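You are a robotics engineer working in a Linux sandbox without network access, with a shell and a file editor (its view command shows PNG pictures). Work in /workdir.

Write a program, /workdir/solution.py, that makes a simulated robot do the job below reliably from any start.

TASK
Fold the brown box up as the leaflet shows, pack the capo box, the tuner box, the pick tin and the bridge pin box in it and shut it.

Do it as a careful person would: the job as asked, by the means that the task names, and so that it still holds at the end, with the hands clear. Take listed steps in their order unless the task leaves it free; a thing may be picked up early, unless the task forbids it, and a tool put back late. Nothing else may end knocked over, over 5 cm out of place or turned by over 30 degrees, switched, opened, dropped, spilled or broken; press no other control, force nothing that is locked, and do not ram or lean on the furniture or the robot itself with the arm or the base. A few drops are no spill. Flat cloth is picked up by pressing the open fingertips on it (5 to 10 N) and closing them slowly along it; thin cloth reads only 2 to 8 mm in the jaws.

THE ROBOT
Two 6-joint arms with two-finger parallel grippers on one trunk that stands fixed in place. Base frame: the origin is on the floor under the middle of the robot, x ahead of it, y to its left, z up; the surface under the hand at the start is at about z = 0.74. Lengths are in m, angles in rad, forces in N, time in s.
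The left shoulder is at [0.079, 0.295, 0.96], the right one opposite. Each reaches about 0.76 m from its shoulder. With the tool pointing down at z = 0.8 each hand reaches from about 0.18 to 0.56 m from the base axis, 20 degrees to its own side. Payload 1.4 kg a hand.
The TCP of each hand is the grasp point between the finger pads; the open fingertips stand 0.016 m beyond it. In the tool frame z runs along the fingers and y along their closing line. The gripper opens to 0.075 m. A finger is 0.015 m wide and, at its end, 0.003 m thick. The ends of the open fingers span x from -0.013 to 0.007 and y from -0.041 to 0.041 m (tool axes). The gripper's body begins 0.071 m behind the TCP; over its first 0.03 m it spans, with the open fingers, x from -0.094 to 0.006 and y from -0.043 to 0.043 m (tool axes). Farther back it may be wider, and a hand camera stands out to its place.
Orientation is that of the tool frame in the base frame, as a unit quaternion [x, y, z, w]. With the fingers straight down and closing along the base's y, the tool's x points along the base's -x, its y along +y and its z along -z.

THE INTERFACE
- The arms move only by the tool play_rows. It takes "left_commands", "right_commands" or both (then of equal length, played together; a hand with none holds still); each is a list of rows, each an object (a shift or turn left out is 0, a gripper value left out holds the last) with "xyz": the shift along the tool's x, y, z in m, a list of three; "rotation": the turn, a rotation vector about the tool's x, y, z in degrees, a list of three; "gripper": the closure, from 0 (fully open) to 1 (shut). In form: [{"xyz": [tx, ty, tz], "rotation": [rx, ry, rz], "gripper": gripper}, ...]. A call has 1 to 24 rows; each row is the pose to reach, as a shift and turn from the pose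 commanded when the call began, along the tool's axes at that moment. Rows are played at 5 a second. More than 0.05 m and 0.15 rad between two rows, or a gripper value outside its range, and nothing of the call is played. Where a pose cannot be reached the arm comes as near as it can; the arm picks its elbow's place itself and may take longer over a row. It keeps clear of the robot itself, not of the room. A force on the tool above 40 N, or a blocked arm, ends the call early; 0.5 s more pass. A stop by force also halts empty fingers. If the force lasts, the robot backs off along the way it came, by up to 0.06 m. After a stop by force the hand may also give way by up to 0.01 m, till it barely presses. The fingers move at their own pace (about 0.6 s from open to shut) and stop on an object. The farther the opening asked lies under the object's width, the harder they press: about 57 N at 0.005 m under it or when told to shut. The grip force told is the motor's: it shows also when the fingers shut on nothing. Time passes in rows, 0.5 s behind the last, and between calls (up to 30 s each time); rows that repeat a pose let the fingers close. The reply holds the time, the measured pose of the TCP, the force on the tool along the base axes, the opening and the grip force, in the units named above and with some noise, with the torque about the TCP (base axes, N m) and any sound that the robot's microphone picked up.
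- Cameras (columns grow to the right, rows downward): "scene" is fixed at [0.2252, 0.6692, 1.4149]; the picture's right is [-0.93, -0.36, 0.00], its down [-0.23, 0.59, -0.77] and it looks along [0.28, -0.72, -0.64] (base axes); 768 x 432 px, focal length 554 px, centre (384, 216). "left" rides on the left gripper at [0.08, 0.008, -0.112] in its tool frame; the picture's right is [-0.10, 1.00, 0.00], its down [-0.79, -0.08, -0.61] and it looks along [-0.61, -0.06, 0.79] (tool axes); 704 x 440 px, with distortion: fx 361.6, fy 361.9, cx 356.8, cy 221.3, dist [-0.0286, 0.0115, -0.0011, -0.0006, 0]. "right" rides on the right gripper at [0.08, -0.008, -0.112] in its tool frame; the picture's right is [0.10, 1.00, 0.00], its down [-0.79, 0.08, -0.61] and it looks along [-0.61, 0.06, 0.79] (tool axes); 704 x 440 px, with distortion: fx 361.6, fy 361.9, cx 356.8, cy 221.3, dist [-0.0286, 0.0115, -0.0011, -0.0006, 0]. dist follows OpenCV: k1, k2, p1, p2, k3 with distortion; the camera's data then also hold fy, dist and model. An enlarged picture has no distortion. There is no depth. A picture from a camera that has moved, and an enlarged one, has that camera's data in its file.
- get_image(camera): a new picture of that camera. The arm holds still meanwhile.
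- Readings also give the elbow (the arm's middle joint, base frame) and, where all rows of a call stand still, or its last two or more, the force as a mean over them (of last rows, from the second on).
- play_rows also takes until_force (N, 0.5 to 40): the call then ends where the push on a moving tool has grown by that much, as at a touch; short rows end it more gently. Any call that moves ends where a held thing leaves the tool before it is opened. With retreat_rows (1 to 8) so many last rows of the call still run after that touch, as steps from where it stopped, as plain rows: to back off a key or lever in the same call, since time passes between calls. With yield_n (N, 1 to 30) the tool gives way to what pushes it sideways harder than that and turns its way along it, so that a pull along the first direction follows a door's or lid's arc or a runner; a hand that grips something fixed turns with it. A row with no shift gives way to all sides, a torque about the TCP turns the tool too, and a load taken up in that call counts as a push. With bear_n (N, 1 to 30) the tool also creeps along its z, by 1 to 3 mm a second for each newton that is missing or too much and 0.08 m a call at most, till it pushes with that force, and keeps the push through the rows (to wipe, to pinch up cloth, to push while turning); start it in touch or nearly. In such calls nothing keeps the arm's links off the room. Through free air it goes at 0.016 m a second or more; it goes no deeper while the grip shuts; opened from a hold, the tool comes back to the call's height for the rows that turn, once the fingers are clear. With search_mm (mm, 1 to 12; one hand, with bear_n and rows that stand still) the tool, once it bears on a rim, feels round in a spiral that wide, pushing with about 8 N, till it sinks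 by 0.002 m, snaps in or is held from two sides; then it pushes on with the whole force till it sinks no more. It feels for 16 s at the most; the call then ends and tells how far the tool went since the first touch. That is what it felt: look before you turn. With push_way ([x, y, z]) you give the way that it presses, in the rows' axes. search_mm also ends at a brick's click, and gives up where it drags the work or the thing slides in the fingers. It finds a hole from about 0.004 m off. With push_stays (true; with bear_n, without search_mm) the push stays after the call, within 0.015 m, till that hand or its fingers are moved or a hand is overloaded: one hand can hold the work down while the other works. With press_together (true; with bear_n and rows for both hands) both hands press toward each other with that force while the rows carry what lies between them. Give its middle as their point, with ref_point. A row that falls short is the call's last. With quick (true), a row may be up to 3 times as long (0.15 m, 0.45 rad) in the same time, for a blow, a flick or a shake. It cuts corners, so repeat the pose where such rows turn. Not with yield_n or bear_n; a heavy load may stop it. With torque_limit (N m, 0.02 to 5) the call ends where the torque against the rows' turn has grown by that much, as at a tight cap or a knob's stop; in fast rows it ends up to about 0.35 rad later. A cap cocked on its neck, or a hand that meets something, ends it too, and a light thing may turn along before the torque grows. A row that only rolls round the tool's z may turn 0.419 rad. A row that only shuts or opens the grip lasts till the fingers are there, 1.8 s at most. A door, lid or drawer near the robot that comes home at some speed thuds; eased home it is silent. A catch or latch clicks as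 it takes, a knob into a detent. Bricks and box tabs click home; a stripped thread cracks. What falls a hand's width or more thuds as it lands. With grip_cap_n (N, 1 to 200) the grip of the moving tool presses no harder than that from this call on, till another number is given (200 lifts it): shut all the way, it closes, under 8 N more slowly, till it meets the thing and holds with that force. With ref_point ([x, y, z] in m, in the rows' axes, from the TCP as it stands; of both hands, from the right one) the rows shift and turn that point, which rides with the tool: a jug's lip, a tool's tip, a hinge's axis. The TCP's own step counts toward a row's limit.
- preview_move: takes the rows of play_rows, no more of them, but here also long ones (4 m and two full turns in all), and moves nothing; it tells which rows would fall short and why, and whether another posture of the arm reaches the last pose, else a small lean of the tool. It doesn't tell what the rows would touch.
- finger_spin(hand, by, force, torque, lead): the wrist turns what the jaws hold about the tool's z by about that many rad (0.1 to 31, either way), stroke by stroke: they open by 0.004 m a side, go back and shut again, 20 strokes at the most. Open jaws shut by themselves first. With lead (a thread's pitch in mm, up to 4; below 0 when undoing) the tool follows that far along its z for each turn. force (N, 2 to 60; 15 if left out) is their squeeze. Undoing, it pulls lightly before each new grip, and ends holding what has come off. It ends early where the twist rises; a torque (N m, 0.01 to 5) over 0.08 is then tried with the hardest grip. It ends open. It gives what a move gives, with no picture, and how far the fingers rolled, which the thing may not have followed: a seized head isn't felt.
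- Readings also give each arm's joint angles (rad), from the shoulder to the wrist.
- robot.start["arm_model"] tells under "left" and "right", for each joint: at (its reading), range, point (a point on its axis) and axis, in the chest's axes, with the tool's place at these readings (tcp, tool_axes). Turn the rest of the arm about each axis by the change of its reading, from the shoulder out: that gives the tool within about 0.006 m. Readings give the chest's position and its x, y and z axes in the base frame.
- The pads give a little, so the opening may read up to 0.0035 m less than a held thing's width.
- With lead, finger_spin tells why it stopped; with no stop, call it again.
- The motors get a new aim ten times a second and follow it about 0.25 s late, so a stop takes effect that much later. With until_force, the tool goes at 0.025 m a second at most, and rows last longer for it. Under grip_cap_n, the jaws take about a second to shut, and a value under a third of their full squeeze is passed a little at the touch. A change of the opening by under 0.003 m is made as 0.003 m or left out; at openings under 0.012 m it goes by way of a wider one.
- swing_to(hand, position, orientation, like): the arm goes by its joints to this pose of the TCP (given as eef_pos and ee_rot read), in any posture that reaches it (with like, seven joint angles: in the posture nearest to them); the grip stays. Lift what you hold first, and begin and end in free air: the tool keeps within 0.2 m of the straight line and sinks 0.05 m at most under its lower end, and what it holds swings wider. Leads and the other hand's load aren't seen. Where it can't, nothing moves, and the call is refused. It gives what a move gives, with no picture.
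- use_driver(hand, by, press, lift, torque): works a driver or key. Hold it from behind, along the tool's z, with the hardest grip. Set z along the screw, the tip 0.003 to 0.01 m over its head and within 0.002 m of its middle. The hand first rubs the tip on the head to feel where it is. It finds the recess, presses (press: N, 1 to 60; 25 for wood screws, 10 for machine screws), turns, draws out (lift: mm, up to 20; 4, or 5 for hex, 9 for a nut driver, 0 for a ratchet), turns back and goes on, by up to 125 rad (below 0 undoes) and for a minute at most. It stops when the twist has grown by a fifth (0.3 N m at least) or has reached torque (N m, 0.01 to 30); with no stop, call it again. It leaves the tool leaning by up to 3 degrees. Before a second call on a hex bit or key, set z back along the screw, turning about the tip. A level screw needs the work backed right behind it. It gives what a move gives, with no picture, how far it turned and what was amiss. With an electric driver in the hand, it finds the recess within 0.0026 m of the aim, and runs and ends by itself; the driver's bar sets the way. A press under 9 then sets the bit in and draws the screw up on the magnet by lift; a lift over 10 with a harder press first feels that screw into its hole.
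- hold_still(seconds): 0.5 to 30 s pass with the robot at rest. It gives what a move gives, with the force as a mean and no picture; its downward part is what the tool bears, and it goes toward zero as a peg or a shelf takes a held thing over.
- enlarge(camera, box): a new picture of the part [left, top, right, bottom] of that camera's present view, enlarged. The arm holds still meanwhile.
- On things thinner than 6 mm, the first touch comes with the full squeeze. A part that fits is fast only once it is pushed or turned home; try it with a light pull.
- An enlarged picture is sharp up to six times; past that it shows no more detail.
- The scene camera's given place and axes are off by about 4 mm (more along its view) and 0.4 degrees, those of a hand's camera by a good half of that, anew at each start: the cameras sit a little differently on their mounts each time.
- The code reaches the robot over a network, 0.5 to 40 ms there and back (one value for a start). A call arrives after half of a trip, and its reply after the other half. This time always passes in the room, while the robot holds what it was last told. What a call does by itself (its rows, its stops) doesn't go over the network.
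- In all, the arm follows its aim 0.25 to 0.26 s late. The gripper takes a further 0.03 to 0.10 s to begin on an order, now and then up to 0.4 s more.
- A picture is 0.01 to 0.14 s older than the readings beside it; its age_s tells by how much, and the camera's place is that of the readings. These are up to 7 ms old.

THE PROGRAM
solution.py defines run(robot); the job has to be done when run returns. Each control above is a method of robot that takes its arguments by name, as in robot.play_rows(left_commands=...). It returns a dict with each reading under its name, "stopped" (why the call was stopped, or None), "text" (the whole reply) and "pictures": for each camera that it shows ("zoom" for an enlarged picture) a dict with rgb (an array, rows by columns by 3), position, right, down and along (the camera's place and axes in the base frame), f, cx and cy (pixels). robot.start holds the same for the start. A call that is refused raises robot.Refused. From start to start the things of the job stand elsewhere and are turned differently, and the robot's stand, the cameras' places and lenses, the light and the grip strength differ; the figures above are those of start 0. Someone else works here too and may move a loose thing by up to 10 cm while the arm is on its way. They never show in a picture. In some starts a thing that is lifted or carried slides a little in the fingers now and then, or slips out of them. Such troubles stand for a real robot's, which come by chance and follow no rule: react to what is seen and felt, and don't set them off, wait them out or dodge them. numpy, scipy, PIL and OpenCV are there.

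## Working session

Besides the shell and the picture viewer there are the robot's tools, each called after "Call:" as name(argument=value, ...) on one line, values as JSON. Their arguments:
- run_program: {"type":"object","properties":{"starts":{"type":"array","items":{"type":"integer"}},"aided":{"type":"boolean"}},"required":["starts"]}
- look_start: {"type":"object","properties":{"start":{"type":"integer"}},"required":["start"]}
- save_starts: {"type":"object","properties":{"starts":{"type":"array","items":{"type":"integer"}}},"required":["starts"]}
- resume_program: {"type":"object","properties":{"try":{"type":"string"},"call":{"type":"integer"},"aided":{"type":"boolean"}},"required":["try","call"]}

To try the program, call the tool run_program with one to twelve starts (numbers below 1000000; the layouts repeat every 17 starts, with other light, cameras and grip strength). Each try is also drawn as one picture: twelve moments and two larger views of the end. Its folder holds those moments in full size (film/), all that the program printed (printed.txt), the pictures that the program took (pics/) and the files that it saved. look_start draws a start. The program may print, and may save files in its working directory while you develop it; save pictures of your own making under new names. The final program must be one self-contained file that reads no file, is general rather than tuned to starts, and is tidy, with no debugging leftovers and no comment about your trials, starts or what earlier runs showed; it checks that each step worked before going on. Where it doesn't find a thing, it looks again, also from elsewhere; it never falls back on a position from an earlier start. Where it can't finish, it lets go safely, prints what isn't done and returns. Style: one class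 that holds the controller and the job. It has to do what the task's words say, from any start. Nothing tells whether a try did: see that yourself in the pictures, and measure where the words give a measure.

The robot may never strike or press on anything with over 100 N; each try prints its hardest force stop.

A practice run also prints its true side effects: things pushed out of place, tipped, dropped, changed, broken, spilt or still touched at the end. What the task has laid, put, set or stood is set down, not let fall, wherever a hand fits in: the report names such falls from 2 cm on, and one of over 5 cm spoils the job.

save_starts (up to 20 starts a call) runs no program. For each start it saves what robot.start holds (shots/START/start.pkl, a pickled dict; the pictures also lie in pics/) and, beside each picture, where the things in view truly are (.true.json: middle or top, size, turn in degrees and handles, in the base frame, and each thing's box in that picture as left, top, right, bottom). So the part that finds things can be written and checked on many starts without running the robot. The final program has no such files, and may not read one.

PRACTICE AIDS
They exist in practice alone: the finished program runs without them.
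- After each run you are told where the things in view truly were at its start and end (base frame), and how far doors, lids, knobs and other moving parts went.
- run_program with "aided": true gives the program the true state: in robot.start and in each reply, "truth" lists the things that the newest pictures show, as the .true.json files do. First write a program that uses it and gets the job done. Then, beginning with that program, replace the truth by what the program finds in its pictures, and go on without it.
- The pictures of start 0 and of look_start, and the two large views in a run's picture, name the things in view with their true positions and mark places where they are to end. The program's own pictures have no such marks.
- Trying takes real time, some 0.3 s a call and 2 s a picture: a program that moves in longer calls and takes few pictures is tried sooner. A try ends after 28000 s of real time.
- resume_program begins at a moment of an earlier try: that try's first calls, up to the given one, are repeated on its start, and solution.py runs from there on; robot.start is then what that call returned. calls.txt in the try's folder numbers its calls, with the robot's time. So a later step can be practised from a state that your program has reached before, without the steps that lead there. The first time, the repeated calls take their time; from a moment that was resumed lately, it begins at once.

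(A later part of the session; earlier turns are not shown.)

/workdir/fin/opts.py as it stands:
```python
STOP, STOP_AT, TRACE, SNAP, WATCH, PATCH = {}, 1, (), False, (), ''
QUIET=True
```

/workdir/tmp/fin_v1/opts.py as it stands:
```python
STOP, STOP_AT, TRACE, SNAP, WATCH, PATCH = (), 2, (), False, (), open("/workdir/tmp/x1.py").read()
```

```bash
cd /workdir && sed -n 401,800p fin/3class.py
```

```text
            return moved(pose(hinge, rot("y", pitch)) @ pose(-hinge), u=-nearer, z=207 * np.sin(np.radians(pitch - back)))
        self.take_side(s, to(moved(drawn_back(arched(32) @ inner_grip(), 10), v=75), gap=60))
        self.box[0, 3] = max(self.box[0, 3], ROLLING)
        self.move(s, [arched(pitch) @ side_grip() for pitch in (10, 20, 32)], step=20, rest=1)
        self.holds(s, "side wall", 2.8)
        self.move(-s, [drawn_back(arched(32) @ inner_grip(), mm) for mm in (10, 0)], step=30, swing=0.14)
        self.grip(-s, "inner wall", 2.8)
        arch = [arched(34, 14), arched(41, 32), arched(48, 48)]
        self.move(-s, [to(t @ inner_grip(), (1, 0, 1.5)) for t in arch], [to(t @ side_grip(), (-1, 0, -4)) for t in arch], step=12, rest=1)
        lower = [(arched(pitch, pitch), top, inner) for pitch, top, inner in ((38, 11, 13), (25, 12, 35), (12, 13, 57), (0, 13, 72))]
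        self.move(-s, [to(t @ inner_grip(0, top, inner), (0, 0, -2, 0, 0.3)) for t, top, inner in lower],
                  [to(t @ side_grip(), SLACK) for t, _, _ in lower], step=12)
        self.move(-s, [to(inner_grip(0, 12, inner), (0, 0, -8, 0, 0.2)) for inner in (80, 92, 108)], [to(push=(0, 0, -12))], rest=1)
        self.move(-s, [to(inner_grip(0, 6, 72), (0, 0, -2, 0, 0.05))]
                  + [to(inner_grip(front, 3, 60), 4 * inward("front", {"front": front})) for front in (5, 15, 30, 45, 60)], rest=1)
        end = inner_grip(30, 2, 58)
        self.move(-s, [to(end, SLACK), to(gap=40), to(), drawn_back(end, 50)])
        self.move(s, [to(push=SLACK), to(gap=40), to(), drawn_back(side_grip(), 65)], [moved(self.here(-s), v=30, z=30)], step=20)
        self.expect(back=15, front=20, inner=59)

    def roll_front(self, s):
        """Raises the front wall and rolls the inner wall down over the ears."""
        start = max(27, self.fold("front") + 5)
        below = raising(start, 0, 8)[0]
        self.take_side(-s, to(moved(below, u=max(0, 1000 * (ROLLING - self.box[0, 3])) - 10, z=80), gap=0))
        self.box[0, 3] = max(self.box[0, 3], ROLLING)
        self.move(-s, [side_grip()])
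        self.grip(s)
        self.move(s, [moved(below, u=-10, z=12), below], step=20)
        steps = [(front, 1 + front / 17) for front in np.linspace(start + 2, 88, 5)]
        self.move(s, [raising(front, force) for front, force in steps], [to(push=(-force / 2, -1, -12)) for _, force in steps], rest=1)
        self.move(s, [raising(75, 1), raising(50), raising(40), rolling(45, 1, 57, 25, 12, clear=12)], [to(push=(0, -1, -12))], step=20)
        for step in ((52, 1, 60, 25, 12, (1, 0, 0)), (70, 2, 72, 25, 12, (2, 0, -1)), (86, 4, 88, 22, 6, (1.5, 0, -3)),
                     (89, 8, 108, 20, 1, (1, 0, -4)), (90, 12, 125, 18, 0, (2, 0, -4)), (90, 25, 135, 12, -1, (3, 0, -4, 0, 0.05)),
                     (90, 60, 118, 4, -2, (3, 0, -3, 0, 0.08))):
            self.move(s, [rolling(*step)], rest=1)
        self.grip(s, "front wall", 10)
        self.move(-s, [to(push=SLACK), to(gap=40), to(), drawn_back(side_grip(), 65)], [to(push=(0, 0, -5))], step=20)
        self.press_tabs(s)

    def latch(self, s):
        """Takes the rolled front wall between the jaws again, to press its tabs home."""
        self.travel(s, jaws((-25, 80), 0, 65), on_top(90))
        self.move(s, [jaws((-25, 18), 0, 65), jaws((-52, 16), -3, 24)], rest=1)
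        self.press_tabs(s)

    def press_tabs(self, s):
        """The other hand presses on the wall's top, while this one brings the inner wall's foot over the slots."""
        self.move(-s, [on_top(80), on_top(60)], [jaws((-59.5, 15), -3, 12.5)], step=25, swing=0.14)
        self.settle(-s)
        self.move(-s, [on_top(52, 4), on_top(49, 26)], rest=1)
        for _ in range(3):
            self.grip(s, force=10)
            self.move(-s, [to()], rest=2)
            if self.clicks:
                break
            self.move(s, [to(gap=13)], rest=3)
        self.move(s, [jaws((-45, 18), 0, 30), jaws((-25, 22), 0, 60)], [on_top(49, 8)], rest=1)
        self.move(s, [jaws((-25, 80), 0, 60)], [on_top(50), on_top(90)], step=20)
        self.expect(front=89, top=82 if self.clicks else 60, inner=97)

    def take_front(self, s, other=None):
        """Holds the box down by its front wall, while the other hand goes to a way point."""
        self.travel(s, to(moved(front_grip(), z=60), gap=40), other)
        self.move(s, [front_grip()], step=20)
        self.grip(s, "front wall", 9.6, force=12)
        self.move(s, [to(push=(0, 0, -8))])

    def leave_front(self, s, others=()):
        self.move(s, [to(push=SLACK), to(gap=40), to(), to(), moved(front_grip(), z=60)], others, step=20)

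    def station(self):
        """A free place nearby that suits the steps to come, with the front crease still on the table; and how much better it is."""
        now, (low, high) = place_of(self.box), np.array(STATIONS[self.clicks > 0])
        points = np.vstack([carry(frame, points + 0.008 * ways)[::3] for frame, (points, ways) in zip(panel_frames(np.eye(4), self.folds), RIMS)])
        points = points[(points[:, 2] < 0.022) & (points[:, 0] > -0.075)]

        def merit(place):
            overhang = self.table_edge + (0.08 if self.clicks else 0.13) - place[0]
            return -((np.maximum(low - place, 0) * (2000, 300, 3) + np.maximum(place - high, 0) * (700, 300, 3)).sum()
                     + abs(place - now) @ (30, 30, 0.2) + 5000 * max(0, overhang)
                     + 3 * cluttered(self.views, carry(lying(*place), points)).sum())
        best = searched(merit, now, (0.015, 0.015, 4), [[]] * 3)
        return lying(*best), merit(best) - merit(now)

    def shift(self, s):
        """Carries the box by a side wall, just off the table, to its station."""
        goal = self.station()[0]
        self.take_side(s, u=0)
        self.move(s, [moved(side_grip(0), z=8)])
        self.box = goal
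        self.move(s, [moved(side_grip(0), z=8), side_grip(0)], step=12, swing=0.06, rest=1)
        self.move(s, [to(gap=40), to(), drawn_back(side_grip(0), 65)], step=20)

    def raise_lid(self, s):
        """Raises the back wall by the lid's wing, then creases the lid."""
        def clamp(back, lid, push, off=0):
            return to(lid_grip("lid", {"back": back, "lid": lid}, (188, 66), off=off), push)
        back, lid = self.fold("back"), max(0, self.fold("lid"))
        outside = moved(under_lid(back, lid)[0], v=40)
        self.take_front(-s, to(moved(outside, z=60), gap=32))
        self.move(s, [outside], step=25)
        self.move(s, [under_lid(back, lid)], step=12, rest=1)
        self.move(s, [under_lid(angle, lid, 1.5) for angle in np.linspace(back + 7, 88 - lid, 6)], swing=0.14, rest=1)
        self.move(s, [clamp(86 - lid, lid, None, 13), clamp(88 - lid, lid, (-1.5, 0, 0))])
        self.grip(s, "lid", 2.8)
        self.move(s, [clamp(89, 6, (-2.5, 0, 0))], rest=1)
        self.move(s, [clamp(*folds, (-1, 0, -1, 0, -0.1)) for folds in ((80, 25), (65, 50), (52, 72), (45, 94))], rest=1)
        self.move(s, [clamp(44, 48, SLACK), to(gap=40), to(), moved(clamp(44, 48, SLACK)[0], v=80)])
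        self.leave_front(-s)
        self.expect(back=43, lid=47)

    def fold_wing(self, s):
        """The other hand clamps the lid; this one turns the wing in by its faces, then sweeps and pinches it flat."""
        def wing(angle, v=104, off=0):
            return lid_grip("wing", {**upright, "wing": angle}, (188, v), 42 if off else 60, off)

        def fork(v, depth, gap, force=0):
            return to(wing(0, v, depth - gap / 2), (0, -force, 0), gap)
        spots, side = (((188, 140), (188, 66)), 42) if self.fold("wing", -s) < 30 else (((252, 88), (221, 57)), 38)
        start, upright = self.fold("wing", s), self.lid_folds(lid=max(self.fold("lid"), 90 - self.fold("back")))
        clamp = lid_grip("lid", upright, spots[1], side)
        ready, near = (pose(lid_grip("lid", self.lid_folds(), spot, side)[:3, 3], clamp[:3, :3]) for spot in spots)
        self.travel(s, to(wing(min(start, 50), 145), gap=40), to(ready, gap=30))
        self.move(-s, [near], step=20)
        self.settle(-s)
        self.grip(-s, "lid", 2.8)
        self.move(-s, [clamp])
        if start < 45:
            self.move(s, [wing(start)], step=25)
            self.grip(s, "wing", 2.8)
            self.move(s, [wing(angle) for angle in np.linspace(start, 118, 6)[1:]], swing=0.14, rest=1)
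            self.move(s, [wing(95), wing(68), to(gap=24), wing(68, 138)], step=20, swing=0.14)
        self.move(s, [wing(35, 145), fork(128, 20, 32), to(), fork(108, 20, 32)], step=20, swing=0.14)
        self.settle(s)
        for *where, force in ((87, 20, 32, 4), (74, 20, 29, 8), (60, 20, 23, 9), (52, 18, 20, 6), (52, 13.1, 14.5, 1)):
            self.move(s, [fork(*where, force)], [to(push=(0, -force, 0))], step=12, rest=1)
        self.move(s, [to(wing(0, 56, 21), SLACK, 60), to(), wing(0, 125, 21)], [to(push=SLACK)], rest=1)
        self.move(-s, [near, to(gap=30), to(), ready])
        self.expect(s, wing=92)

    def fold_tuck(self, s):
        """Turns the tuck in by its faces, with the lid leaned back and under a light pull."""
        def tuck(back, lid, angle):
            return lid_grip("tuck", {"back": back, "lid": lid, "tuck": angle}, (256, 48), 62)
        back, lid, start = self.fold("back"), self.fold("lid"), self.fold("tuck")
        self.take_front(-s, to(drawn_back(tuck(back, lid, start), 45), gap=40))
        self.move(s, [tuck(back, lid, start)], step=25)
        self.grip(s, "tuck", 2.8)
        steps = ((0, 0, 20, 0), (1, 10, 50, 1.5), (2, 18, 80, 2.5), (2, 24, 112, 3))
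        steps = [(tuck(back - b, lid - l, angle), pull) for b, l, angle, pull in steps if angle > start]
        self.move(s, [to(t, (0.3 * pull, 0, pull, 0, -0.2)) for t, pull in steps], [to(push=(-pull, 0, -8)) for _, pull in steps], swing=0.14, rest=1)
        end = tuck(back, lid - 2, 60)
        self.move(s, [to(tuck(back - 1, lid - 12, 85), (0, 0, 1.5)), to(end, SLACK), to(gap=24), drawn_back(end, 45)],
                  [to(push=(-1, 0, -8)), to(push=(0, 0, -8))], step=20, swing=0.14)
        self.leave_front(-s, [moved(self.here(s), v=30)])
        self.expect(tuck=50)

    def square_front(self, s):
        """Presses the rolled front wall's top down square, now that no hand needs to hold it any more."""
        self.travel(s, on_top(90, v=8))
        self.move(s, [on_top(60, v=8)], step=25)
        self.settle(s)
        self.move(s, [on_top(52, 4, 8), on_top(49, 26, 8), to(push=(9, -4, -30))], rest=2)
        self.move(s, [on_top(50, v=8), on_top(90, v=8)])

    def shut(self, s):
        """This hand brings back wall and lid over; the other stops the box, guides the tuck in and presses the lid down."""
        def behind(back, lid, clear=0):
            return against("lid", {"back": back, "lid": lid}, (178, -12), lean(57, 0, 15), OPEN, -1, clear)
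        stop, first = against("front", {"front": 90}, (-104, 0), lean(22, 35, 90)), behind(self.fold("back"), self.fold("lid"), 8)
        self.travel(s, to(moved(first, u=-5, v=140, z=10), gap=OPEN), to(moved(stop, u=-20, z=60), gap=0))
        self.move(s, [first], [moved(stop, u=-8), stop], step=20)
        self.settle(-s)
        self.move(s, [behind(48, 45), behind(55, 50), behind(63, 55)], rest=1)
        for back, lid, force in ((75, 48, 2), (90, 44, 5), (90, 62, 5)):
            self.move(s, [to(straddling(back, lid), (-force, 0, -1))], [to(push=(force, 0, 0))], rest=1)
        self.move(s, [to(push=(0, 0, -1))], [to(push=SLACK), moved(stop, u=-12, z=20), moved(on_tuck(62, 55, 10), u=-20, z=10), on_tuck(62, 55, 10)])
        self.settle(-s)
        for lid, tuck, held in ((62, 70, 62), (62, 90, 62), (62, 102, 62), (71, 100, 68), (79, 96, 76)):
            push = 0.11 * (tuck - 55) * inward("tuck", {"back": 90, "lid": lid, "tuck": tuck})
            self.move(-s, [to(on_tuck(lid, tuck), push)], [to(straddling(90, held), (-push[0], 0, -1))], rest=1)
        self.move(-s, [to(push=SLACK), moved(self.here(-s), u=-20, z=40)], [to(push=(0, 0, -2))])
        self.move(-s, [on_lid(74, 8), to(on_lid(82), (0, 0, -3)), to(on_lid(89), (0, 0, -3))], [to(push=SLACK), moved(self.here(s), z=20)], rest=2)
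        self.move(-s, [to(push=SLACK), on_lid(90, 50)], [moved(self.here(s), v=30, z=50)])
        self.expect(back=89, lid=91, tuck=88)

    # -------------------------------------------------------------------------------------- packing
    def survey(self, s, x, y, side):
        """A picture of the table round a spot, from the hand's own side."""
        bearing, reach = np.degrees(np.arctan2(s * y - 0.3, x - 0.06)), np.hypot(x - 0.06, s * y - 0.3)
        axes = rot("z", bearing) @ lean(side, np.interp(reach, (0.25, 0.4, 0.65), (-10, 8, 35)), 90)
        self.travel(s, to(self.local(s, lying(0, 0, 0) @ mirrored(s, viewing((1000 * x, 1000 * s * y, 0), axes, 380))), gap=OPEN))
        return self.view(s)

    def find(self, name):
        """Searches for a thing, first where it was last seen; gives the hand that is over it, and its picture."""
        def hints():
            if name in self.things:
                yield self.things[name][0][:2, 3]
            for view in (*self.views, None):
                misfit, place, _ = find_thing(view or self.view(0), name)
                if misfit < 6:
                    yield place[:2, 3]
            yield from ((x, s * y) for x, y in ((0.4, 0.2), (0.4, 0.33), (0.58, 0.22), (0.25, 0.08)) for s in HAND)
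        for spot in hints():
            for side in (-12, 6):
                s = 1 if carry(inv(self.box), (*spot, TABLE))[1] > 0 else -1
                view = self.survey(s, *spot, side)
                misfit, place, size = find_thing(view, name)
                if misfit < 1.8 and np.linalg.norm(place[:2, 3] - spot) < 0.06:
                    self.things[name] = place, size
                    return s, view
                self.travel(s, self.lookout(s))
                if misfit > 12:
                    break
                spot = place[:2, 3]
        raise RuntimeError(f"the {name} is not to be found")

    def slots(self, s, name):
        """Places in the box for a thing, and what speaks against each."""
        size, own = self.things[name][1], THINGS[name][3]
        for row, side, flip in [(row, side, flip) for row in ROWS for side in (s, -s) for flip in (90, -90)]:
            slot = self.box @ pose(np.array([row, side * (68 - size[0] / 2), 2 * HALF]) / 1000, rot("z", flip))
            room = hull(block(slot, np.add(size, (0, 8, 0)))[:, :2] * 1000)
            under = [other[1][2] for key, other in self.things.items()
                     if key != name and cv2.intersectConvexConvex(room, hull(block(*other)[:, :2] * 1000))[0] > 20]
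            yield moved(slot, z=max(under, default=0)), 0.05 * (row != own) + 0.1 * (side != s) + 0.25 * bool(under)

    def in_the_way(self, t, gap):
        """How many points of a hand would be in the box's walls or lid."""
        points, count = carry(t, hand_points(gap)), 0
        for frame, corners in zip(panel_frames(self.box, self.folds)[1:], OUTLINES[1:]):
            local = carry(inv(frame), points) * 1000
            count += (inside(corners, local) & (abs(local[:, 2] - HALF) < 4)).sum()
        return count

    def plan(self, s, name, views):
        """The best way to take a thing and set it in: its merit, the tool's pose on the thing, the width held, the thing's place to be."""
        (place, size), plans, slots = self.things[name], [], list(self.slots(s, name))

        def ease(t, heights):
            angles, margins = zip(*(joints_for(s, moved(t, z=z)) for z in heights))
            return min(*margins, *(1.9 - abs(q[5]) for q in angles), 0.3)
        for quarter, tilt in [(quarter, tilt) for quarter in range(4) for tilt in range(0, 36, 5) if size[1 - quarter % 2] < 64]:
            width = size[1 - quarter % 2]
            hold = at((0, 0, size[2] / 2 + tilt / 18), rot("z", 90 * quarter) @ lean(0, tilt), (0.0005, 0, 0.009))
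            reach = min(ease(place @ hold, (0, 40)), ease(drawn_back(place @ hold, 70), (0,)))
            if reach > 0:
                points = carry(place @ hold, hand_points(width + 14))
                points = points[(points[:, 2] < TABLE + 0.075) & (abs(carry(inv(place), points)[:, :2]) > np.add(size[:2], 8) / 2000).any(1)]
                cost = 0.003 * cluttered(views, points).sum() + 0.03 * self.in_the_way(place @ hold, OPEN) + 0.08 * (quarter % 2) + tilt / 1000
                plans += [(min(reach, ease(slot @ hold, (0, 60))) - cost - against_it - 0.03 * self.in_the_way(slot @ hold, width + 5), hold, width, slot)
                          for slot, against_it in slots if ease(slot @ hold, (0, 60)) > 0]
        return max(plans, key=lambda plan: plan[0], default=(-9, None, None, None))

    def draw_near(self, s, name):
        """Slides a thing under a fingertip toward the room beside the box."""
        place, size = self.things[name]
        middle = 1000 * self.local(s, place)[:3, 3] + (0, 0, size[2])
        way = np.array([20, 170, size[2]]) - middle
        shoulder = 1000 * self.local(s, pose((0.06, 0.3 * s, 0)))[:2, 3] - middle[:2]
        axes = rot("z", np.degrees(np.arctan2(*-shoulder[::-1]))) @ lean(0, np.interp(np.linalg.norm(shoulder), (400, 680), (5, 48)), 90)
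        self.travel(s, to(at(middle + (0, 0, 60), axes), gap=0))
        self.move(s, [at(middle + (0, 0, 10), axes), to(at(middle, axes), (0, 0, -5))], rest=1)
        end = middle + way * min(1, 90 / np.linalg.norm(way))
        self.move(s, [at(end, axes), to(), to(push=SLACK), at(end + (0, 0, 70), axes)], step=10)
        self.things[name] = pose(self.placed(s, pose(end / 1000))[:3, 3] * (1, 1, 0) + (0, 0, TABLE), place[:3, :3]), size

    def pack(self, name):
        """Takes a thing, carries it low to the box, sets it down on the floor and looks that it lies there."""
        s, view = self.find(name)
        merit, hold, width, slot = self.plan(s, name, [view, *self.views])
        if merit < -0.15:
            return self.draw_near(s, name)
        before = self.things[name][0]
        self.travel(s, drawn_back(self.local(s, before @ hold), 70))
        misfit, place, size = find_thing(self.view(s), name)
        if misfit < 2.5:
            place = place @ pose(r=rot("z", 180 * (place[:3, 0] @ before[:3, 0] < 0)))
            self.things[name] = place, size
        if misfit >= 2.5 or max(abs(place_of(inv(before) @ place)) / (0.012, 0.012, 12)) > 1:
            raise RuntimeError(f"the {name} is not where it was")
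        take, put = self.local(s, place @ hold), self.local(s, slot @ hold)
        self.move(s, [to(drawn_back(take, 28), gap=width + 14)], step=20)
        self.settle(s)
        self.move(s, [take], step=10, rest=1)
        self.grip(s, name, width, force=25)
        self.carrying = True
        beside = pose((put[0, 3], max(0.15, min(take[1, 3], 0.18)), put[2, 3] + 0.03), put[:3, :3])
        self.move(s, [moved(take, z=30)])
        self.holds(s, name, width)
        spin = (joints_for(s, self.placed(s, put))[0] - joints_for(s, self.placed(s, take))[0]) @ (-1, 0, 0, 0, 0, 1)
        angle = rotvec(put[:3, :3] @ take[:3, :3].T)[2]
        angle += 2 * np.pi * np.round((spin - angle) / (2 * np.pi))
        self.move(s, [pose(blend(moved(take, z=30), beside, share)[:3, 3], turn((0, 0, share * angle)) @ take[:3, :3])
                      for share in np.linspace(0.2, 1, 5)], step=25, swing=0.12)
        self.move(s, [moved(beside, z=28), moved(put, z=58)], step=20)
        self.settle(s)
        self.holds(s, name, width)
        self.move(s, [moved(put, z=10), to(put, (0, 0, -1.5))], step=10, rest=1)
        self.carrying = False
        self.move(s, [to(push=SLACK), to(gap=width + 6), to(), to(), drawn_back(put, 25), moved(drawn_back(put, 25), z=70)], step=12)
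        self.things[name] = slot, size
        self.inspect(s)

    def inspect(self, s):
        """Looks into the box; what is not seen there is not packed."""
        self.travel(s, to(at((0, 30, 135), lean(0, 8, 90)), gap=OPEN))
        view = self.view(s)
        for name in [name for name in self.things if self.packed(name)]:
            misfit, place, size = find_thing(view, name)
            self.things[name] = place, size
            if misfit > 8:
                del self.things[name]

    def packed(self, name):
        if name not in self.things:
            return False
        corners = 1000 * carry(inv(self.box), block(*self.things[name]))
        return bool(np.all((corners[:, :2] > (-55, -80)) & (corners[:, :2] < (64, 80))))

    # -------------------------------------------------------------------------------------- the job
    def tray_steps(self):
        """Steps in their order: name, whether it is seen to be done, the creases that it works, and the way to do it."""
        fold, s = self.fold, self.nearer_hand()
        flat = max(fold("side", 1), fold("side", -1)) < 9
        first = s if flat else max(HAND, key=lambda hand: fold("side", hand))
        rolled, ears = self.clicks > 0 or fold("front") > 75 and fold("top") + fold("inner") > 115, "side fear bear"
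        yield "drawing the blank out", not flat or self.under_body() < 0, "", self.slide_blank, self.under_body() + 10
        for hand in (first, -first):
            yield f"the {HAND[hand]} side", rolled or fold("side", hand) > 68, ears, self.fold_side, hand
        yield "placing the box", rolled or self.placed_well("placing the box"), "side", self.shift, s
        for hand in (-first, first):
            yield f"the {HAND[hand]} ears", rolled or min(fold("fear", hand), fold("bear", hand), fold("side", hand) - 12) > 68, ears, self.fold_ears, hand
        yield "creasing the ends", rolled or (fold("inner") > 40 and fold("front") > 10), "side back front top inner", self.crease_ends, s
        yield "the front wall", rolled, "side fear front top inner", self.roll_front, -s
        yield "the tabs", self.clicks > 0, "front top inner", self.latch, -s

    def lid_steps(self):
        fold, s = self.fold, self.nearer_hand()
        yield "placing the tray", self.placed_well("placing the tray"), "", self.shift, s
        yield "the lid", fold("back") > 30 and fold("lid") > 28, "back lid", self.raise_lid, -s
        for hand in HAND:
            yield f"the {HAND[hand]} wing", fold("wing", hand) > 84, "back lid wing", self.fold_wing, hand
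        yield "the tuck", fold("tuck") > 38, "back lid tuck", self.fold_tuck, -s
        yield "squaring the front wall", "squaring the front wall" in self.tries, "", self.square_front, s

    def packing_steps(self):
        yield "placing the open box", self.things or self.placed_well("placing the open box"), "", self.shift, self.nearer_hand()
        for name in THINGS:
            yield f"packing the {name}", self.packed(name), "", self.pack, name

    def shutting_steps(self):
        back, lid = self.fold("back"), self.fold("lid")
        yield "shutting the lid", back > 80 and back + lid > 172, "back lid wing tuck", self.shut, -self.nearer_hand()

    def nearer_hand(self):
        return 1 if self.box[1, 3] > 0 else -1

    def placed_well(self, name):
        return self.station()[1] < 12 * 3 ** self.tries.get(name, 0)

    def attempt(self, name, step, *arguments):
        """Runs a step; on trouble both hands let go."""
        try:
            step(*arguments)
            return True
        except RuntimeError as trouble:
            print(f"Trouble with {name}: {trouble}")
            self.let_go()
            return False

    def work(self):
        """Goes through the stages; within each it always does the first step that is not seen to be done."""
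        self.look()
        while self.stages:
            todo = [step for step in getattr(self, self.stages[0])() if not step[1]]
            if not todo:
                self.stages.pop(0)
                continue
            name, _, creases, step, argument = todo[0]
            self.tries[name], self.worked = self.tries.get(name, 0) + 1, creases.split()
            if self.tries[name] > 5:
                raise RuntimeError(f"{name} failed again and again")
            self.attempt(name, step, argument)
            self.look()

    def run(self):
        try:
            if not any(self.attempt("the calibration", self.calibrate) for _ in range(3)):
                raise RuntimeError("the arms could not be calibrated")
            self.work()
            print("The box is folded, packed and shut.")
        except RuntimeError as trouble:
            print(f"Gave up: {trouble}. Not done:", ", ".join(step[0] for stage in self.stages for step in getattr(self, stage)() if not step[1]))


def run(robot):
    BoxPacker(robot).run()
```

```bash
cd /workdir && cat fin/9dev.py; cat tools/ed.py
```

```text
# ================================================================================ development wrapper
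import glob, pickle, time as _time, traceback
QUIET = False
exec(open("/workdir/fin/opts.py").read())
NAMES = {"left side": ("side", 1), "right side": ("side", -1), "left front ear": ("fear", 1), "right front ear": ("fear", -1),
         "left back ear": ("bear", 1), "right back ear": ("bear", -1), "front wall": ("front", 0), "wall top": ("top", 0),
         "inner wall": ("inner", 0), "back wall": ("back", 0), "lid": ("lid", 0), "left lid wing": ("wing", 1), "right lid wing": ("wing", -1),
         "lid flap": ("tuck", 0)}


LOG, _print = open("log.txt", "w"), print


def print(*a, **k):
    _print(*a, **k, file=LOG, flush=True)
    if not QUIET or str(a[0]).startswith(("Trouble", "Gave", "The box", "end", "TRIES", "stop", "no state")): _print(*a, **k)


def short(c):
    return {1: "L", -1: "R", 0: ""}[c[1]] + c[0]


class Dev(BoxPacker):
    calls, trace, truths, troubles = 0, False, {}, ()

    def call(self, control, **arguments):
        self.calls += 1
        reply = super().call(control, **arguments)
        for line in reply["text"].split("\n"):
            if "heard" in line or "short by" in line: print("   >> call %d t=%.1f" % (self.calls, reply["time"]), line[:150])
        if reply["stopped"]: print("   >> call %d t=%.1f stopped:" % (self.calls, reply["time"]), reply["stopped"][:110])
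        return reply

    def truth(self):
        out = {}
        for t in self.last.get("truth") or []:
            n = t["name"]
            if n == "brown box": out["box"] = np.array([*t["centre"], (t["yaw"] + 90 + 90) % 180 - 90, t["tilt"]])
            elif n.startswith("brown box") and "now" in t: out[NAMES.get(n[10:], (n[10:], 0))] = t["now"]
            elif n in THINGS: out[n] = np.array([*t["centre"], t["yaw"], t["tilt"]])
        return out

    def state(self, label=""):
        T = self.truth()
        b = T.get("box")
        print(label, "c%d t=%.0f" % (self.calls, self.last["time"]), "" if b is None else "box %.0f %.0f z%.0f yaw %.0f tilt %.0f" % (*(1000 * b[:3]), *b[3:]),
              " ".join("%s=%.0f" % (short(c), T[c]) for c in T if isinstance(c, tuple) and abs(T[c]) > 1.5 and (not WATCH or c[0] in WATCH)))

    def tell(self, s):
        t = self.local(s, self.tool(s))
        return "%s tip %s err %s gap %.1f" % (HAND[s][0], (carry(t, TIP) * 1000).round(0), ((carry(t, TIP) - carry(self.here(s), TIP)) * 1000).round(0), self.opening(s))

    def move(self, s, mine, others=(), **options):
        super().move(s, mine, others, **options)
        if self.trace:
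            line = traceback.extract_stack()[-2]
            self.state("  %s:%d" % (line.name, line.lineno))
            print("        ", self.tell(1), "|", self.tell(-1))
            if SNAP and line.name != "travel": self.zoom()

    def zoom(self, w=300):
        c = self.scene
        d = carry(self.box, (0.02, 0, 0.03)) - c["position"]; z = d @ c["along"]
        x, y = c["cx"] + c["f"] * (d @ c["right"]) / z, c["cy"] + c["f"] * (d @ c["down"]) / z
        x, y = np.clip(x, w / 2, 768 - w / 2), np.clip(y, w * .28, 432 - w * .28)
        self.calls += 1
        self.robot.enlarge(camera="scene", box=[int(x - w / 2), int(y - w * .28), int(x + w / 2), int(y + w * .28)])

    def calibrate(self):
        t0 = _time.process_time()
        super().calibrate()
        print("calibrated t=%.0f cpu %.1f" % (self.last["time"], _time.process_time() - t0), "box", (place_of(self.box) * (1000, 1000, 1)).round(1))
        for s in HAND:
            e = self.errors[s]
            print("  ", HAND[s], np.degrees(e[:6]).round(1), (1000 * e[6:9]).round(1), np.degrees(e[9:12]).round(2), (1000 * e[12:]).round(1))

    def look(self):
        keep = {k: v for k, v in vars(self).items() if k not in ("robot", "views", "last", "trace")}
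        keep["last"] = {k: v for k, v in self.last.items() if k != "pictures"}
        pickle.dump(keep, open("state_%d_%.2f.pkl" % (self.calls, self.last["time"]), "wb"))
        resume, t0 = self.calls, _time.process_time()
        super().look()
        T = self.truth()
        text = " ".join("%s=%.0f%s" % (short(c), self.folds[c], "(%.0f)" % T[c] if c in T and abs(T[c] - self.folds[c]) > 3 else "")
                        for c in CREASES if abs(self.folds[c]) > 3 or abs(T.get(c, 0)) > 3)
        p = place_of(self.box) * (1000, 1000, 1)
        off = "" if "box" not in T else " off %.0f %.0f %.0f" % tuple(p - T["box"][[0, 1, 3]] * (1000, 1000, 1))
        text = " ".join("%s=%.0f%s" % (short(c), self.folds[c], "(%.0f)" % T[c] if c in T and abs(T[c] - self.folds[c]) > 2 else "")
                        for c in CREASES if (c[0] in self.worked and max(abs(self.folds[c]), abs(T.get(c, 0))) > 3) or abs(T.get(c, self.folds[c]) - self.folds[c]) > 10)
        print("  look[%d] t=%.0f box %.0f %.0f %.0f%s %s" % (resume, self.last["time"], *p, off, text))

    def find(self, name):
        s, view = super().find(name)
        T, p = self.truth().get(name), self.things[name]
        print("   found", HAND[s], (place_of(p[0]) * (1000, 1000, 1)).round(0), p[1], "true", None if T is None else (T * (1000, 1000, 1000, 1, 1)).round(0))
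        return s, view

    def plan(self, s, name, views):
        merit, hold, width, slot = result = super().plan(s, name, views)
        if hold is not None: print("   plan %.2f" % merit, "width", width, "tool z", hold[:3, 2].round(2), "slot", (place_of(inv(self.box) @ slot) * (1000, 1000, 1)).round(0), "z %.0f" % (1000 * (slot[2, 3] - TABLE)))
        return result

    def inspect(self, s):
        super().inspect(s)
        T = self.truth()
        for name in THINGS:
            if name in self.things or name in T:
                est = (place_of(inv(self.box) @ self.things[name][0]) * (1000, 1000, 1)).round(0) if name in self.things else None
                true = None
                if name in T and "box" in T:
                    true = np.r_[1000 * carry(inv(lying(*T["box"][[0, 1, 3]])), T[name][:3]), (T[name][3] - T["box"][3]) % 180, T[name][4]].round(0)
                if self.packed(name) or (true is not None and abs(true[1]) < 90): print("   inspect", name, est, self.packed(name), "true", true)

    def attempt(self, name, step, *arguments):
        if any(name.startswith(k) and self.tries.get(name, 1) >= (STOP[k] if isinstance(STOP, dict) else STOP_AT) for k in STOP): raise SystemExit("stop before " + name)
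        print("== %s %s" % (name, "" if not arguments or isinstance(arguments[0], str) else "%+.0f" % arguments[0]))
        self.trace = any(name.startswith(t) for t in TRACE)
        result = super().attempt(name, step, *arguments)
        if not result: self.troubles += (name,)
        self.trace = False
        return result

    def run(self):
        if self.robot.start["time"] < 0.5:
            self.scene = {k: v for k, v in self.robot.start["pictures"]["scene"].items() if k != "rgb"}
            return super().run()
        try:
            self.work()
            print("The box is folded, packed and shut.")
        except RuntimeError as trouble:
            print("Gave up:", trouble)


def run(robot):
    np.set_printoptions(suppress=True, linewidth=200)
    if robot.start["time"] < 0.5:
        packer = Dev(robot)
    else:
        for f in sorted(glob.glob("/workdir/runs/*/state_*.pkl"), reverse=True):
            if abs(float(f.split("_")[-1][:-4]) - robot.start["time"]) > 1.5: continue
            keep = pickle.load(open(f, "rb"))
            if np.allclose(keep["last"]["left_joint angles"], robot.start["left_joint angles"], atol=0.012) and np.allclose(keep["last"]["right_joint angles"], robot.start["right_joint angles"], atol=0.012):
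                print("state", f[14:]); break
        else:
            return print("no state for", robot.start["time"])
        packer = Dev.__new__(Dev)
        vars(packer).update(keep, robot=robot, views=[])
        packer.last = {**keep["last"], **robot.start}
        vars(packer).pop("trace", None)
        if "stages" not in keep: packer.stages, packer.worked = ["tray_steps", "lid_steps", "packing_steps", "shutting_steps"], {c[0] for c in packer.worked}
    try:
        exec(PATCH, {**globals(), "packer": packer, "robot": robot})
        packer.run()
    except SystemExit as e:
        print(e)
    packer.state("end")
    print("TRIES", {k: v for k, v in packer.tries.items() if v > 1}, "troubles", packer.troubles)
    LOG.close()
import re
class Ed:
    def __init__(s,p): s.p='/workdir/fin/'+p; s.t=open(s.p).read()
    def sub(s,a,b,n=1):
        assert s.t.count(a)>=1,a
        assert n!=1 or s.t.count(a)==1,('many',a)
        s.t=s.t.replace(a,b); s.save()
    def method(s,name,new):
        m=re.search(r'    def %s\(self.*?(?=\n    def |\n    # ---|\n\n\ndef )'%name,s.t,re.S); assert m,name
        s.t=s.t[:m.start()]+new.rstrip('\n')+('\n' if new else '')+s.t[m.end()+(0 if new else 1):]; s.save()
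    def func(s,name,new):
        m=re.search(r'\ndef %s\(.*?(?=\n\n\n|\Z)'%name,s.t,re.S); assert m,name
        s.t=s.t[:m.start()]+('\n'+new.strip('\n') if new else '')+s.t[m.end()+(0 if new else 2):]
        s.t=s.t.rstrip('\n')+'\n'; s.save()
    def before(s,name,new):
        s.sub('    def %s(self'%name,new.rstrip('\n')+'\n\n    def %s(self'%name)
    def save(s): open(s.p,'w').write(s.t)
G,P,C,D=Ed('1geo.py'),Ed('2poses.py'),Ed('3class.py'),Ed('9dev.py')
def opts(STOP=(),AT=1,TRACE=(),SNAP=False,WATCH=(),PATCH=''):
    open('/workdir/fin/opts.py','w').write('STOP, STOP_AT, TRACE, SNAP, WATCH, PATCH = %r, %r, %r, %r, %r, %r\n'%(STOP,AT,TRACE,SNAP,WATCH,PATCH))
def build():
    import os; os.system('sh /workdir/tools/build.sh 9dev')
```

```bash
cd /workdir && for s in 15 8 0 2; do echo "=========== $s"; cut -c1-220 runs/086_start$s/log.txt; done; ls runs/086_start8
```

```text
=========== 15
== the calibration 
calibrated t=75 cpu 9.2 box [ 349.4 -136.8   12.5]
   left [ 0.  -1.3  0.4 -0.6 -1.8 -3.3] [0.5 0.2 5. ] [-0.15 -0.2   0.01] [-0.4 -3.8 -1.7]
   right [-1.3 -1.6  1.1  0.6  0.  -2. ] [0.5 2.8 0.1] [-0.02  0.21 -0.07] [ 0.4  3.7 -1.5]
  look[43] t=78 box 348 -137 12 off -7 -5 -1 
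== the right side -1
   >> call 60 t=112.7 stopped: stopped in row 22 (left hand): the arm was blocked (hand on something outside); the commanded pose is now the 
Trouble with the right side: stopped in row 22 (left hand): the arm was blocked (hand on something outside); the commanded pose is now the measured one
  look[68] t=127 box 349 -134 13 off -7 -6 -1 Lside=12 Rside=8
== the left side +1
  look[82] t=158 box 350 -134 13 off -6 -5 -1 Lside=95(92) Rside=7 Lfear=-43 Lbear=-41
== the right side -1
   >> call 90 t=179.9 stopped: stopped in row 22 (left hand): the arm was blocked (hand on something outside); the commanded pose is now the 
Trouble with the right side: stopped in row 22 (left hand): the arm was blocked (hand on something outside); the commanded pose is now the measured one
  look[98] t=195 box 349 -133 13 off -7 -6 -1 Lside=93(91) Rside=4 Lfear=-43 Lbear=-41
== the right side -1
  look[110] t=233 box 350 -132 13 off -5 -5 -1 Lside=94(91) Rside=4 Lfear=-41 Lbear=-42
== the right side -1
   >> call 118 t=254.5 stopped: stopped in row 22 (left hand): the arm was blocked (hand on something outside); the commanded pose is now the 
Trouble with the right side: stopped in row 22 (left hand): the arm was blocked (hand on something outside); the commanded pose is now the measured one
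  look[126] t=269 box 349 -131 13 off -6 -5 -0 Lside=92(90) Rside=4 Lfear=-42 Lbear=-41
== the right side -1
   >> call 134 t=290.5 stopped: stopped in row 22 (left hand): the arm was blocked (hand on something outside); the commanded pose is now the 
Trouble with the right side: stopped in row 22 (left hand): the arm was blocked (hand on something outside); the commanded pose is now the measured one
  look[142] t=305 box 349 -131 13 off -6 -5 -0 Lside=91(89) Rside=4 Lfear=-42 Lbear=-41
Gave up: the right side failed again and again. Not done: the right side, placing the box, the right ears, the left ears, creasing the ends, the front wall, the tabs, placing the tray, the lid, the left wing, the right w
end c145 t=305 box 355 -126 z741 yaw 13 tilt 0 Lside=89 Lfear=-41 Lbear=-41 Rside=5
TRIES {'the right side': 6} troubles ('the right side', 'the right side', 'the right side', 'the right side')
=========== 8
== the calibration 
calibrated t=73 cpu 9.0 box [297.4  52.7  -9.8]
   left [-0.6 -1.8  0.8  1.1  1.2 -4.2] [ 2.5 -1.3  1.6] [0.19 0.17 0.16] [ 0.8 -5.3 -3.8]
   right [-0.3 -2.   1.9 -1.7 -0.5  3.2] [-1.8  0.1  3.4] [-0.01 -0.08 -0.05] [-0.6  5.3 -1.8]
  look[43] t=76 box 296 53 -10 off -5 5 0 
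== drawing the blank out +56
  look[50] t=90 box 349 57 -12 off -4 4 1 
== the left side +1
   >> call 72 t=136.1 stopped: stopped in row 16 (left hand): the held thing left the tool; the commanded pose is now the measured one
  look[74] t=145 box 348 57 -12 off -5 5 1 Lside=83(79) Rside=10
== the right side -1
  look[92] t=178 box 347 57 -12 off -6 5 1 Lside=83(79) Rside=86 Lfear=-3 Rfear=-43 Rbear=-41
== placing the box +1
  look[101] t=190 box 383 38 -7 off -6 5 0 Lside=84(79) Rside=87(84)
== the left ears +1
  look[114] t=221 box 384 38 -7 off -5 4 0 Lside=84(79) Rside=87(84) Lfear=79 Rfear=-32 Lbear=76 Rbear=-40
== the right ears -1
  look[127] t=252 box 383 39 -7 off -6 5 0 Lside=87(79) Rside=97(92) Lfear=78 Rfear=85 Lbear=75 Rbear=85(89)
== creasing the ends +1
  look[142] t=288 box 402 39 -6 off -6 5 1 front=5(9) top=7(1) inner=61 back=9 Lside=86(79) Rside=95(90)
== creasing the ends +1
Trouble with creasing the ends: the inner wall is not in the right hand
  look[159] t=315 box 299 61 -11 off -4 5 0 front=17 inner=59 back=5(12) Lside=63 Rside=91
== the left side +1
  look[173] t=342 box 298 56 -10 off -5 5 0 Lside=84(79) Rside=97(91) Lfear=77 Rfear=87(84) Lbear=3(81) Rbear=83
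== placing the box +1
  look[182] t=356 box 382 38 -4 off -4 5 1 Lside=86(79) Rside=96(91) Lbear=4(81)
== the left ears +1
  look[192] t=378 box 382 38 -4 off -4 5 1 Lside=87(79) Rside=97(91) Lfear=77 Rfear=82 Lbear=86 Rbear=83
== creasing the ends +1
Trouble with creasing the ends: the inner wall is not in the right hand
  look[209] t=405 box 305 49 -9 off -3 4 0 front=4 inner=63 back=6(10) Lside=76(69) Rside=95(91)
== placing the box +1
  look[218] t=418 box 385 28 -4 off -5 4 1 Lside=87(79) Rside=96(91)
== creasing the ends +1
Trouble with creasing the ends: the inner wall is not in the right hand
  look[235] t=445 box 306 36 -8 off -3 4 1 front=4 inner=63 back=5(10) Lside=76(68) Rside=95(91)
== the left ears +1
   >> call 240 t=451.7 right hand out of reach, approached as far as the arm can: row 9 (row 9: the arm would meet the robot's body; short by 0.012 m and 0.035 rad)
Trouble with the left ears: a pose was out of reach
   >> call 245 t=459.5 right hand out of reach, approached as far as the arm can: row 3 (row 3: the arm would meet the robot's body; short by 0.012 m and 0.0 rad)
   >> call 246 t=460.3 right hand out of reach, approached as far as the arm can: row 1 (row 1: the arm would meet the robot's body; short by 0.012 m and 0.035 rad)
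  look[248] t=464 box 302 25 -6 off -5 5 0 Lside=72(68) Rside=79(74) Lfear=77 Rfear=84 Lbear=86 Rbear=83(81)
== the left ears +1
   >> call 253 t=470.0 right hand out of reach, approached as far as the arm can: row 9 (row 9: the arm would meet the robot's body; short by 0.012 m and 0.035 rad)
Trouble with the left ears: a pose was out of reach
   >> call 258 t=478.4 right hand out of reach, approached as far as the arm can: row 4 (row 4: the arm would meet the robot's body; short by 0.005 m and 0.0 rad)
   >> call 259 t=479.2 right hand out of reach, approached as far as the arm can: row 1 (row 1: the arm would meet the robot's body; short by 0.01 m and 0.017 rad)
  look[261] t=483 box 298 0 -3 off -4 5 0 Lside=71(68) Rside=76 Lfear=77 Rfear=84 Lbear=86 Rbear=83(81)
== the left ears +1
   >> call 266 t=488.3 right hand out of reach, approached as far as the arm can: row 10 (row 10: the arm would meet the robot's body; short by 0.012 m and 0.035 rad)
Trouble with the left ears: a pose was out of reach
   >> call 271 t=496.0 right hand out of reach, approached as far as the arm can: row 1 (row 1: the arm would meet the robot's body; short by 0.006 m and 0.035 rad)
   >> call 272 t=497.0 right hand out of reach, approached as far as the arm can: row 2 (row 2: the arm would meet the robot's body; short by 0.011 m and 0.017 rad)
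  look[274] t=500 box 296 -13 -1 off -4 5 1 Lside=73(68) Rside=75 Lfear=77 Rfear=84 Lbear=86 Rbear=83(81)
Gave up: the left ears failed again and again. Not done: the left ears, the right ears, creasing the ends, the front wall, the tabs, placing the tray, the lid, the left wing, the right wing, the tuck, squaring the front 
end c277 t=500 box 300 -18 z741 yaw -2 tilt 0 Rside=74 Lside=68 Rbear=81 Lfear=76 Rfear=83 Lbear=84
TRIES {'the left side': 2, 'placing the box': 3, 'the left ears': 6, 'creasing the ends': 4} troubles ('creasing the ends', 'creasing the ends', 'creasing the ends', 'the left ears', 'the left ears', 'the left ears')
=========== 0
== the calibration 
calibrated t=73 cpu 8.9 box [408.   53.2   7.1]
   left [-0.4 -1.3  0.3  1.4  1.7 -1.2] [-0.2 -2.1  2.4] [ 0.15 -0.28 -0.03] [ 0.6 -5.3 -3.1]
   right [ 1.  -1.8  0.3 -0.4  2.1 -2.6] [-0.1 -0.6 -1.3] [ 0.04  0.13 -0.09] [-0.8  5.4 -4.7]
  look[43] t=76 box 407 53 7 off -5 3 1 
== the left side +1
  look[63] t=127 box 407 52 7 off -5 3 0 Lside=92(90) Rside=10 Lfear=-38 Lbear=-38
== the right side -1
  look[76] t=155 box 407 52 7 off -5 3 0 Lside=92(90) Rside=89(87) Lfear=-37 Rfear=-36 Lbear=-39 Rbear=-37
== placing the box +1
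  look[85] t=169 box 403 43 5 off -5 2 1 Lside=92(89) Rside=89(87)
== the right ears -1
  look[98] t=200 box 403 44 4 off -5 3 0 Lside=93(89) Rside=92(88) Lfear=-37 Rfear=84 Lbear=-40 Rbear=85
== the left ears +1
  look[111] t=232 box 403 43 4 off -5 2 0 Lside=95(90) Rside=92(88) Lfear=85(82) Rfear=84 Lbear=85 Rbear=85
== creasing the ends +1
  look[126] t=268 box 403 39 4 off -4 3 1 front=19(22) top=9(1) inner=57(60) back=13 Lside=94(88) Rside=91(86)
== the front wall -1
   >> call 156 t=307.9 heard: click, click
  look[160] t=319 box 405 37 4 off -5 4 1 front=91 top=72(82) inner=97 Lside=94(89) Rside=96(89) Lfear=87(90) Rfear=87(90)
== placing the tray +1
  look[169] t=331 box 383 32 1 off -4 2 1 top=71(82)
== the lid -1
  look[185] t=362 box 384 34 1 off -5 3 1 top=69(79) back=38 lid=49
== the left wing +1
   >> call 212 t=393.7 stopped: stopped in row 4 (left hand): the held thing left the tool; the commanded pose is now the measured one
  look[215] t=402 box 389 39 0 off -4 3 1 top=69(79) back=44 lid=46 Lwing=95(90)
== the right wing -1
   >> call 240 t=431.2 stopped: stopped in row 3 (right hand): the held thing left the tool; the commanded pose is now the measured one
  look[245] t=442 box 390 35 -0 off -4 3 1 top=69(79) back=45 lid=44 Lwing=95(90) Rwing=93(90)
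== the tuck -1
  look[257] t=465 box 392 37 0 off -3 3 0 top=67(77) back=42 lid=41 tuck=50
== squaring the front wall +1
  look[268] t=483 box 391 37 0 off -4 3 0 top=65(84)
== packing the capo box 
   found left [485. 264. 142.] (72, 36, 18) true [492. 260. 749. -39.   0.]
   plan 0.24 width 36 tool z [-0.09  0.   -1.  ] slot [23. 32. 90.] z 3
   >> call 286 t=501.2 stopped: stopped in row 6 (left hand): the held thing left the tool; the commanded pose is now the measured one
Trouble with packing the capo box: stopped in row 6 (left hand): the held thing left the tool; the commanded pose is now the measured one
  look[294] t=513 box 391 36 0 off -4 2 0 top=63(84)
== packing the capo box 
   found left [458. 249. 129.] (72, 36, 18) true [465. 244. 749. -52.   0.]
   plan 0.25 width 36 tool z [ 0.  0. -1.] slot [23. 32. 90.] z 3
   inspect capo box [27. 30. 90.] True true [25. 30. 12. 91.  0.]
  look[316] t=542 box 392 37 -0 off -4 3 1 top=61(84)
== packing the tuner box 
   found right [ 322. -182.   59.] (62, 40, 18) true [ 325. -184.  749. -121.    0.]
   plan 0.15 width 62 tool z [-0.   -0.26 -0.97] slot [-26. -37.  90.] z 3
   inspect capo box [26. 33. 92.] True true [24. 30. 12. 91.  0.]
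   inspect tuner box [-27. -37.  90.] True true [-28. -40.  12.  90.   0.]
  look[342] t=578 box 392 37 0 off -4 3 1 top=61(84)
== packing the pick tin 
   found left [636. 287.  57.] (55, 40, 16) true [ 646.  278.  748. -124.    0.]
   plan -0.08 width 55 tool z [-0.   -0.57 -0.82] slot [-26.  41.  90.] z 3
   inspect capo box [26. 29. 89.] True true [24. 30. 12. 91.  0.]
   inspect tuner box [-28. -40.  89.] True true [-28. -39.  12.  90.   0.]
   inspect pick tin [-24.  38.  89.] True true [-26.  40.  11.  90.   0.]
  look[367] t=612 box 391 36 -0 off -5 2 1 top=59(84)
== packing the bridge pin box 
   found right [ 649. -113.   15.] (50, 36, 16) true [ 654. -116.  748.   15.    0.]
   plan -0.04 width 36 tool z [ 0.57  0.   -0.82] slot [ 23. -43.  90.] z 3
   inspect capo box [27. 34. 91.] True true [24. 30. 12. 91.  0.]
   inspect tuner box [-27. -36.  90.] True true [-28. -39.  12.  90.   0.]
   inspect pick tin [-24.  43.  91.] True true [-26.  40.  11.  90.   0.]
   inspect bridge pin box [ 24. -37.  91.] True true [ 21. -40.  11.  90.   0.]
  look[391] t=645 box 391 36 -0 off -5 2 1 top=59(84)
== shutting the lid -1
  look[414] t=678 box 388 39 -3 off -3 3 1 top=58(83) back=89 lid=91(94) tuck=88 Lwing=95(90) Rwing=93(89)
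The box is folded, packed and shut.
end c417 t=678 box 391 36 z741 yaw -4 tilt 0 Lwing=90 Rwing=89 Lside=89 Rside=89 Lfear=90 Rfear=90 top=83 lid=94 Rbear=90 Lbear=90
TRIES {'packing the capo box': 2} troubles ('packing the capo box',)
=========== 2
== the calibration 
calibrated t=72 cpu 8.7 box [338.7   9.9   8.1]
   left [-1.  -1.5  0.6  3.   1.5 -1.6] [-0.   1.1 -0.5] [ 0.05 -0.12 -0.02] [ 1.3 -3.3 -4. ]
   right [ 1.2 -1.7  0.9 -1.2  0.5  0.5] [ 0.9 -0.7  1.3] [ 0.01  0.08 -0.11] [-1.2  3.2 -2.5]
  look[43] t=75 box 338 10 8 off -8 7 1 
== drawing the blank out +13
  look[50] t=87 box 345 9 9 off -8 7 1 
== the left side +1
  look[72] t=139 box 346 7 8 off -10 7 2 Lside=92(89) Rside=10 Lfear=-37 Lbear=-37
== the right side -1
  look[88] t=170 box 346 7 8 off -9 7 2 Lside=92(89) Rside=92(89) Lfear=-36 Rfear=-39 Lbear=-37 Rbear=-40
== placing the box +1
  look[97] t=184 box 390 6 4 off -10 8 1 Lside=91(88) Rside=92(89)
== the left ears +1
  look[110] t=216 box 391 5 4 off -9 8 1 Lside=94(90) Rside=92(89) Lfear=82 Rfear=-38 Lbear=85 Rbear=-40
== the right ears -1
  look[123] t=246 box 391 6 4 off -9 8 1 Lside=95(90) Rside=96(91) Lfear=82 Rfear=87(85) Lbear=85 Rbear=85
== creasing the ends +1
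  look[138] t=283 box 402 0 4 off -8 8 2 front=22(24) top=9(1) inner=57(60) back=12 Lside=94(88) Rside=93(88)
== the front wall -1
   >> call 164 t=320.8 heard: click, click
  look[168] t=332 box 408 -4 3 off -7 8 1 front=88 top=81 inner=97 Lside=94(89) Rside=95(89) Lfear=87(90) Rfear=87(90)
== placing the tray -1
  look[177] t=344 box 383 -5 1 off -7 8 1 
== the lid +1
  look[193] t=375 box 384 -7 1 off -7 8 2 back=37 lid=51
== the left wing +1
   >> call 218 t=404.2 stopped: stopped in row 3 (left hand): the held thing left the tool; the commanded pose is now the measured one
   >> call 220 t=406.6 stopped: stopped in row 3 (left hand): the held thing left the tool; the commanded pose is now the measured one
   >> call 222 t=409.0 stopped: stopped in row 4 (left hand): the held thing left the tool; the commanded pose is now the measured one
  look[225] t=417 box 387 -1 1 off -7 8 2 back=42 lid=49 Lwing=94
== the right wing -1
  look[250] t=452 box 391 -3 2 off -8 9 2 back=47 lid=44 Lwing=93 Rwing=94(88)
== the tuck +1
  look[262] t=475 box 392 -4 1 off -8 8 2 back=41 lid=43 tuck=52
== squaring the front wall -1
  look[274] t=494 box 394 -3 1 off -6 9 2 top=74(85)
== packing the capo box 
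   found left [324. 244. 138.] (72, 36, 18) true [338. 235. 749. -43.   0.]
   plan 0.28 width 36 tool z [ 0.  0. -1.] slot [-26.  32.  90.] z 3
   inspect capo box [-25.  35.  90.] True true [-27.  37.  12.  91.   0.]
  look[297] t=524 box 393 -4 1 off -7 8 2 top=73(85)
== packing the tuner box 
   found right [ 459. -212.    9.] (62, 40, 18) true [ 463. -219.  749. -173.    0.]
   plan 0.21 width 40 tool z [ 0.17  0.   -0.98] slot [ 23. -37.  90.] z 3
   inspect capo box [-25.  39.  91.] True true [-27.  37.  12.  91.   0.]
   inspect tuner box [ 24. -34.  91.] True true [ 23. -36.  12.  91.   0.]
  look[337] t=580 box 393 -4 1 off -7 8 2 top=73(85)
== packing the pick tin 
   found left [484. 227. 141.] (55, 40, 16) true [497. 215. 748. -40.   0.]
   plan 0.29 width 40 tool z [-0.17  0.   -0.98] slot [23. 40. 90.] z 3
   inspect capo box [-25.  37.  90.] True true [-27.  37.  12.  91.   0.]
   inspect tuner box [ 25. -36.  90.] True true [ 23. -36.  12.  91.   0.]
   inspect pick tin [23. 44. 89.] True true [20. 45. 11. 91.  0.]
  look[365] t=612 box 393 -4 1 off -7 8 2 top=72(85)
== packing the bridge pin box 
   found right [ 537. -205.   99.] (50, 36, 16) true [ 541. -212.  748.  -83.    0.]
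   plan 0.15 width 50 tool z [-0.   -0.34 -0.94] slot [-26. -43.  90.] z 3
   inspect capo box [-27.  40.  91.] True true [-27.  37.  12.  90.   0.]
   inspect tuner box [ 23. -32.  92.] True true [ 22. -36.  12.  90.   0.]
   inspect pick tin [20. 50. 92.] True true [21. 45. 11. 90.  0.]
   inspect bridge pin box [-24. -42.  91.] True true [-25. -46.  11.  90.   0.]
  look[397] t=658 box 392 -5 1 off -8 7 1 top=70(85)
== shutting the lid +1
  look[421] t=691 box 390 -6 1 off -7 9 1 top=69(84) back=89 lid=92(94) tuck=88(86) Lwing=91 Rwing=95(88)
The box is folded, packed and shut.
end c424 t=691 box 397 -15 z741 yaw 0 tilt 0 Rwing=88 Rside=89 Lwing=91 Lside=89 Rfear=90 Lfear=90 top=84 lid=94 Lbear=89 Rbear=90 tuck=86
TRIES {} troubles ()
calls.txt
film
film.png
log.txt
pics
printed.txt
solution.py
state_101_188.10.pkl
state_114_217.50.pkl
state_127_248.80.pkl
state_142_285.40.pkl
state_159_313.10.pkl
state_173_339.40.pkl
state_182_353.60.pkl
state_192_374.50.pkl
state_209_403.50.pkl
state_218_416.00.pkl
state_235_443.70.pkl
state_248_462.20.pkl
state_261_481.00.pkl
state_274_498.80.pkl
state_43_72.80.pkl
state_50_86.40.pkl
state_74_141.80.pkl
state_92_174.80.pkl
```

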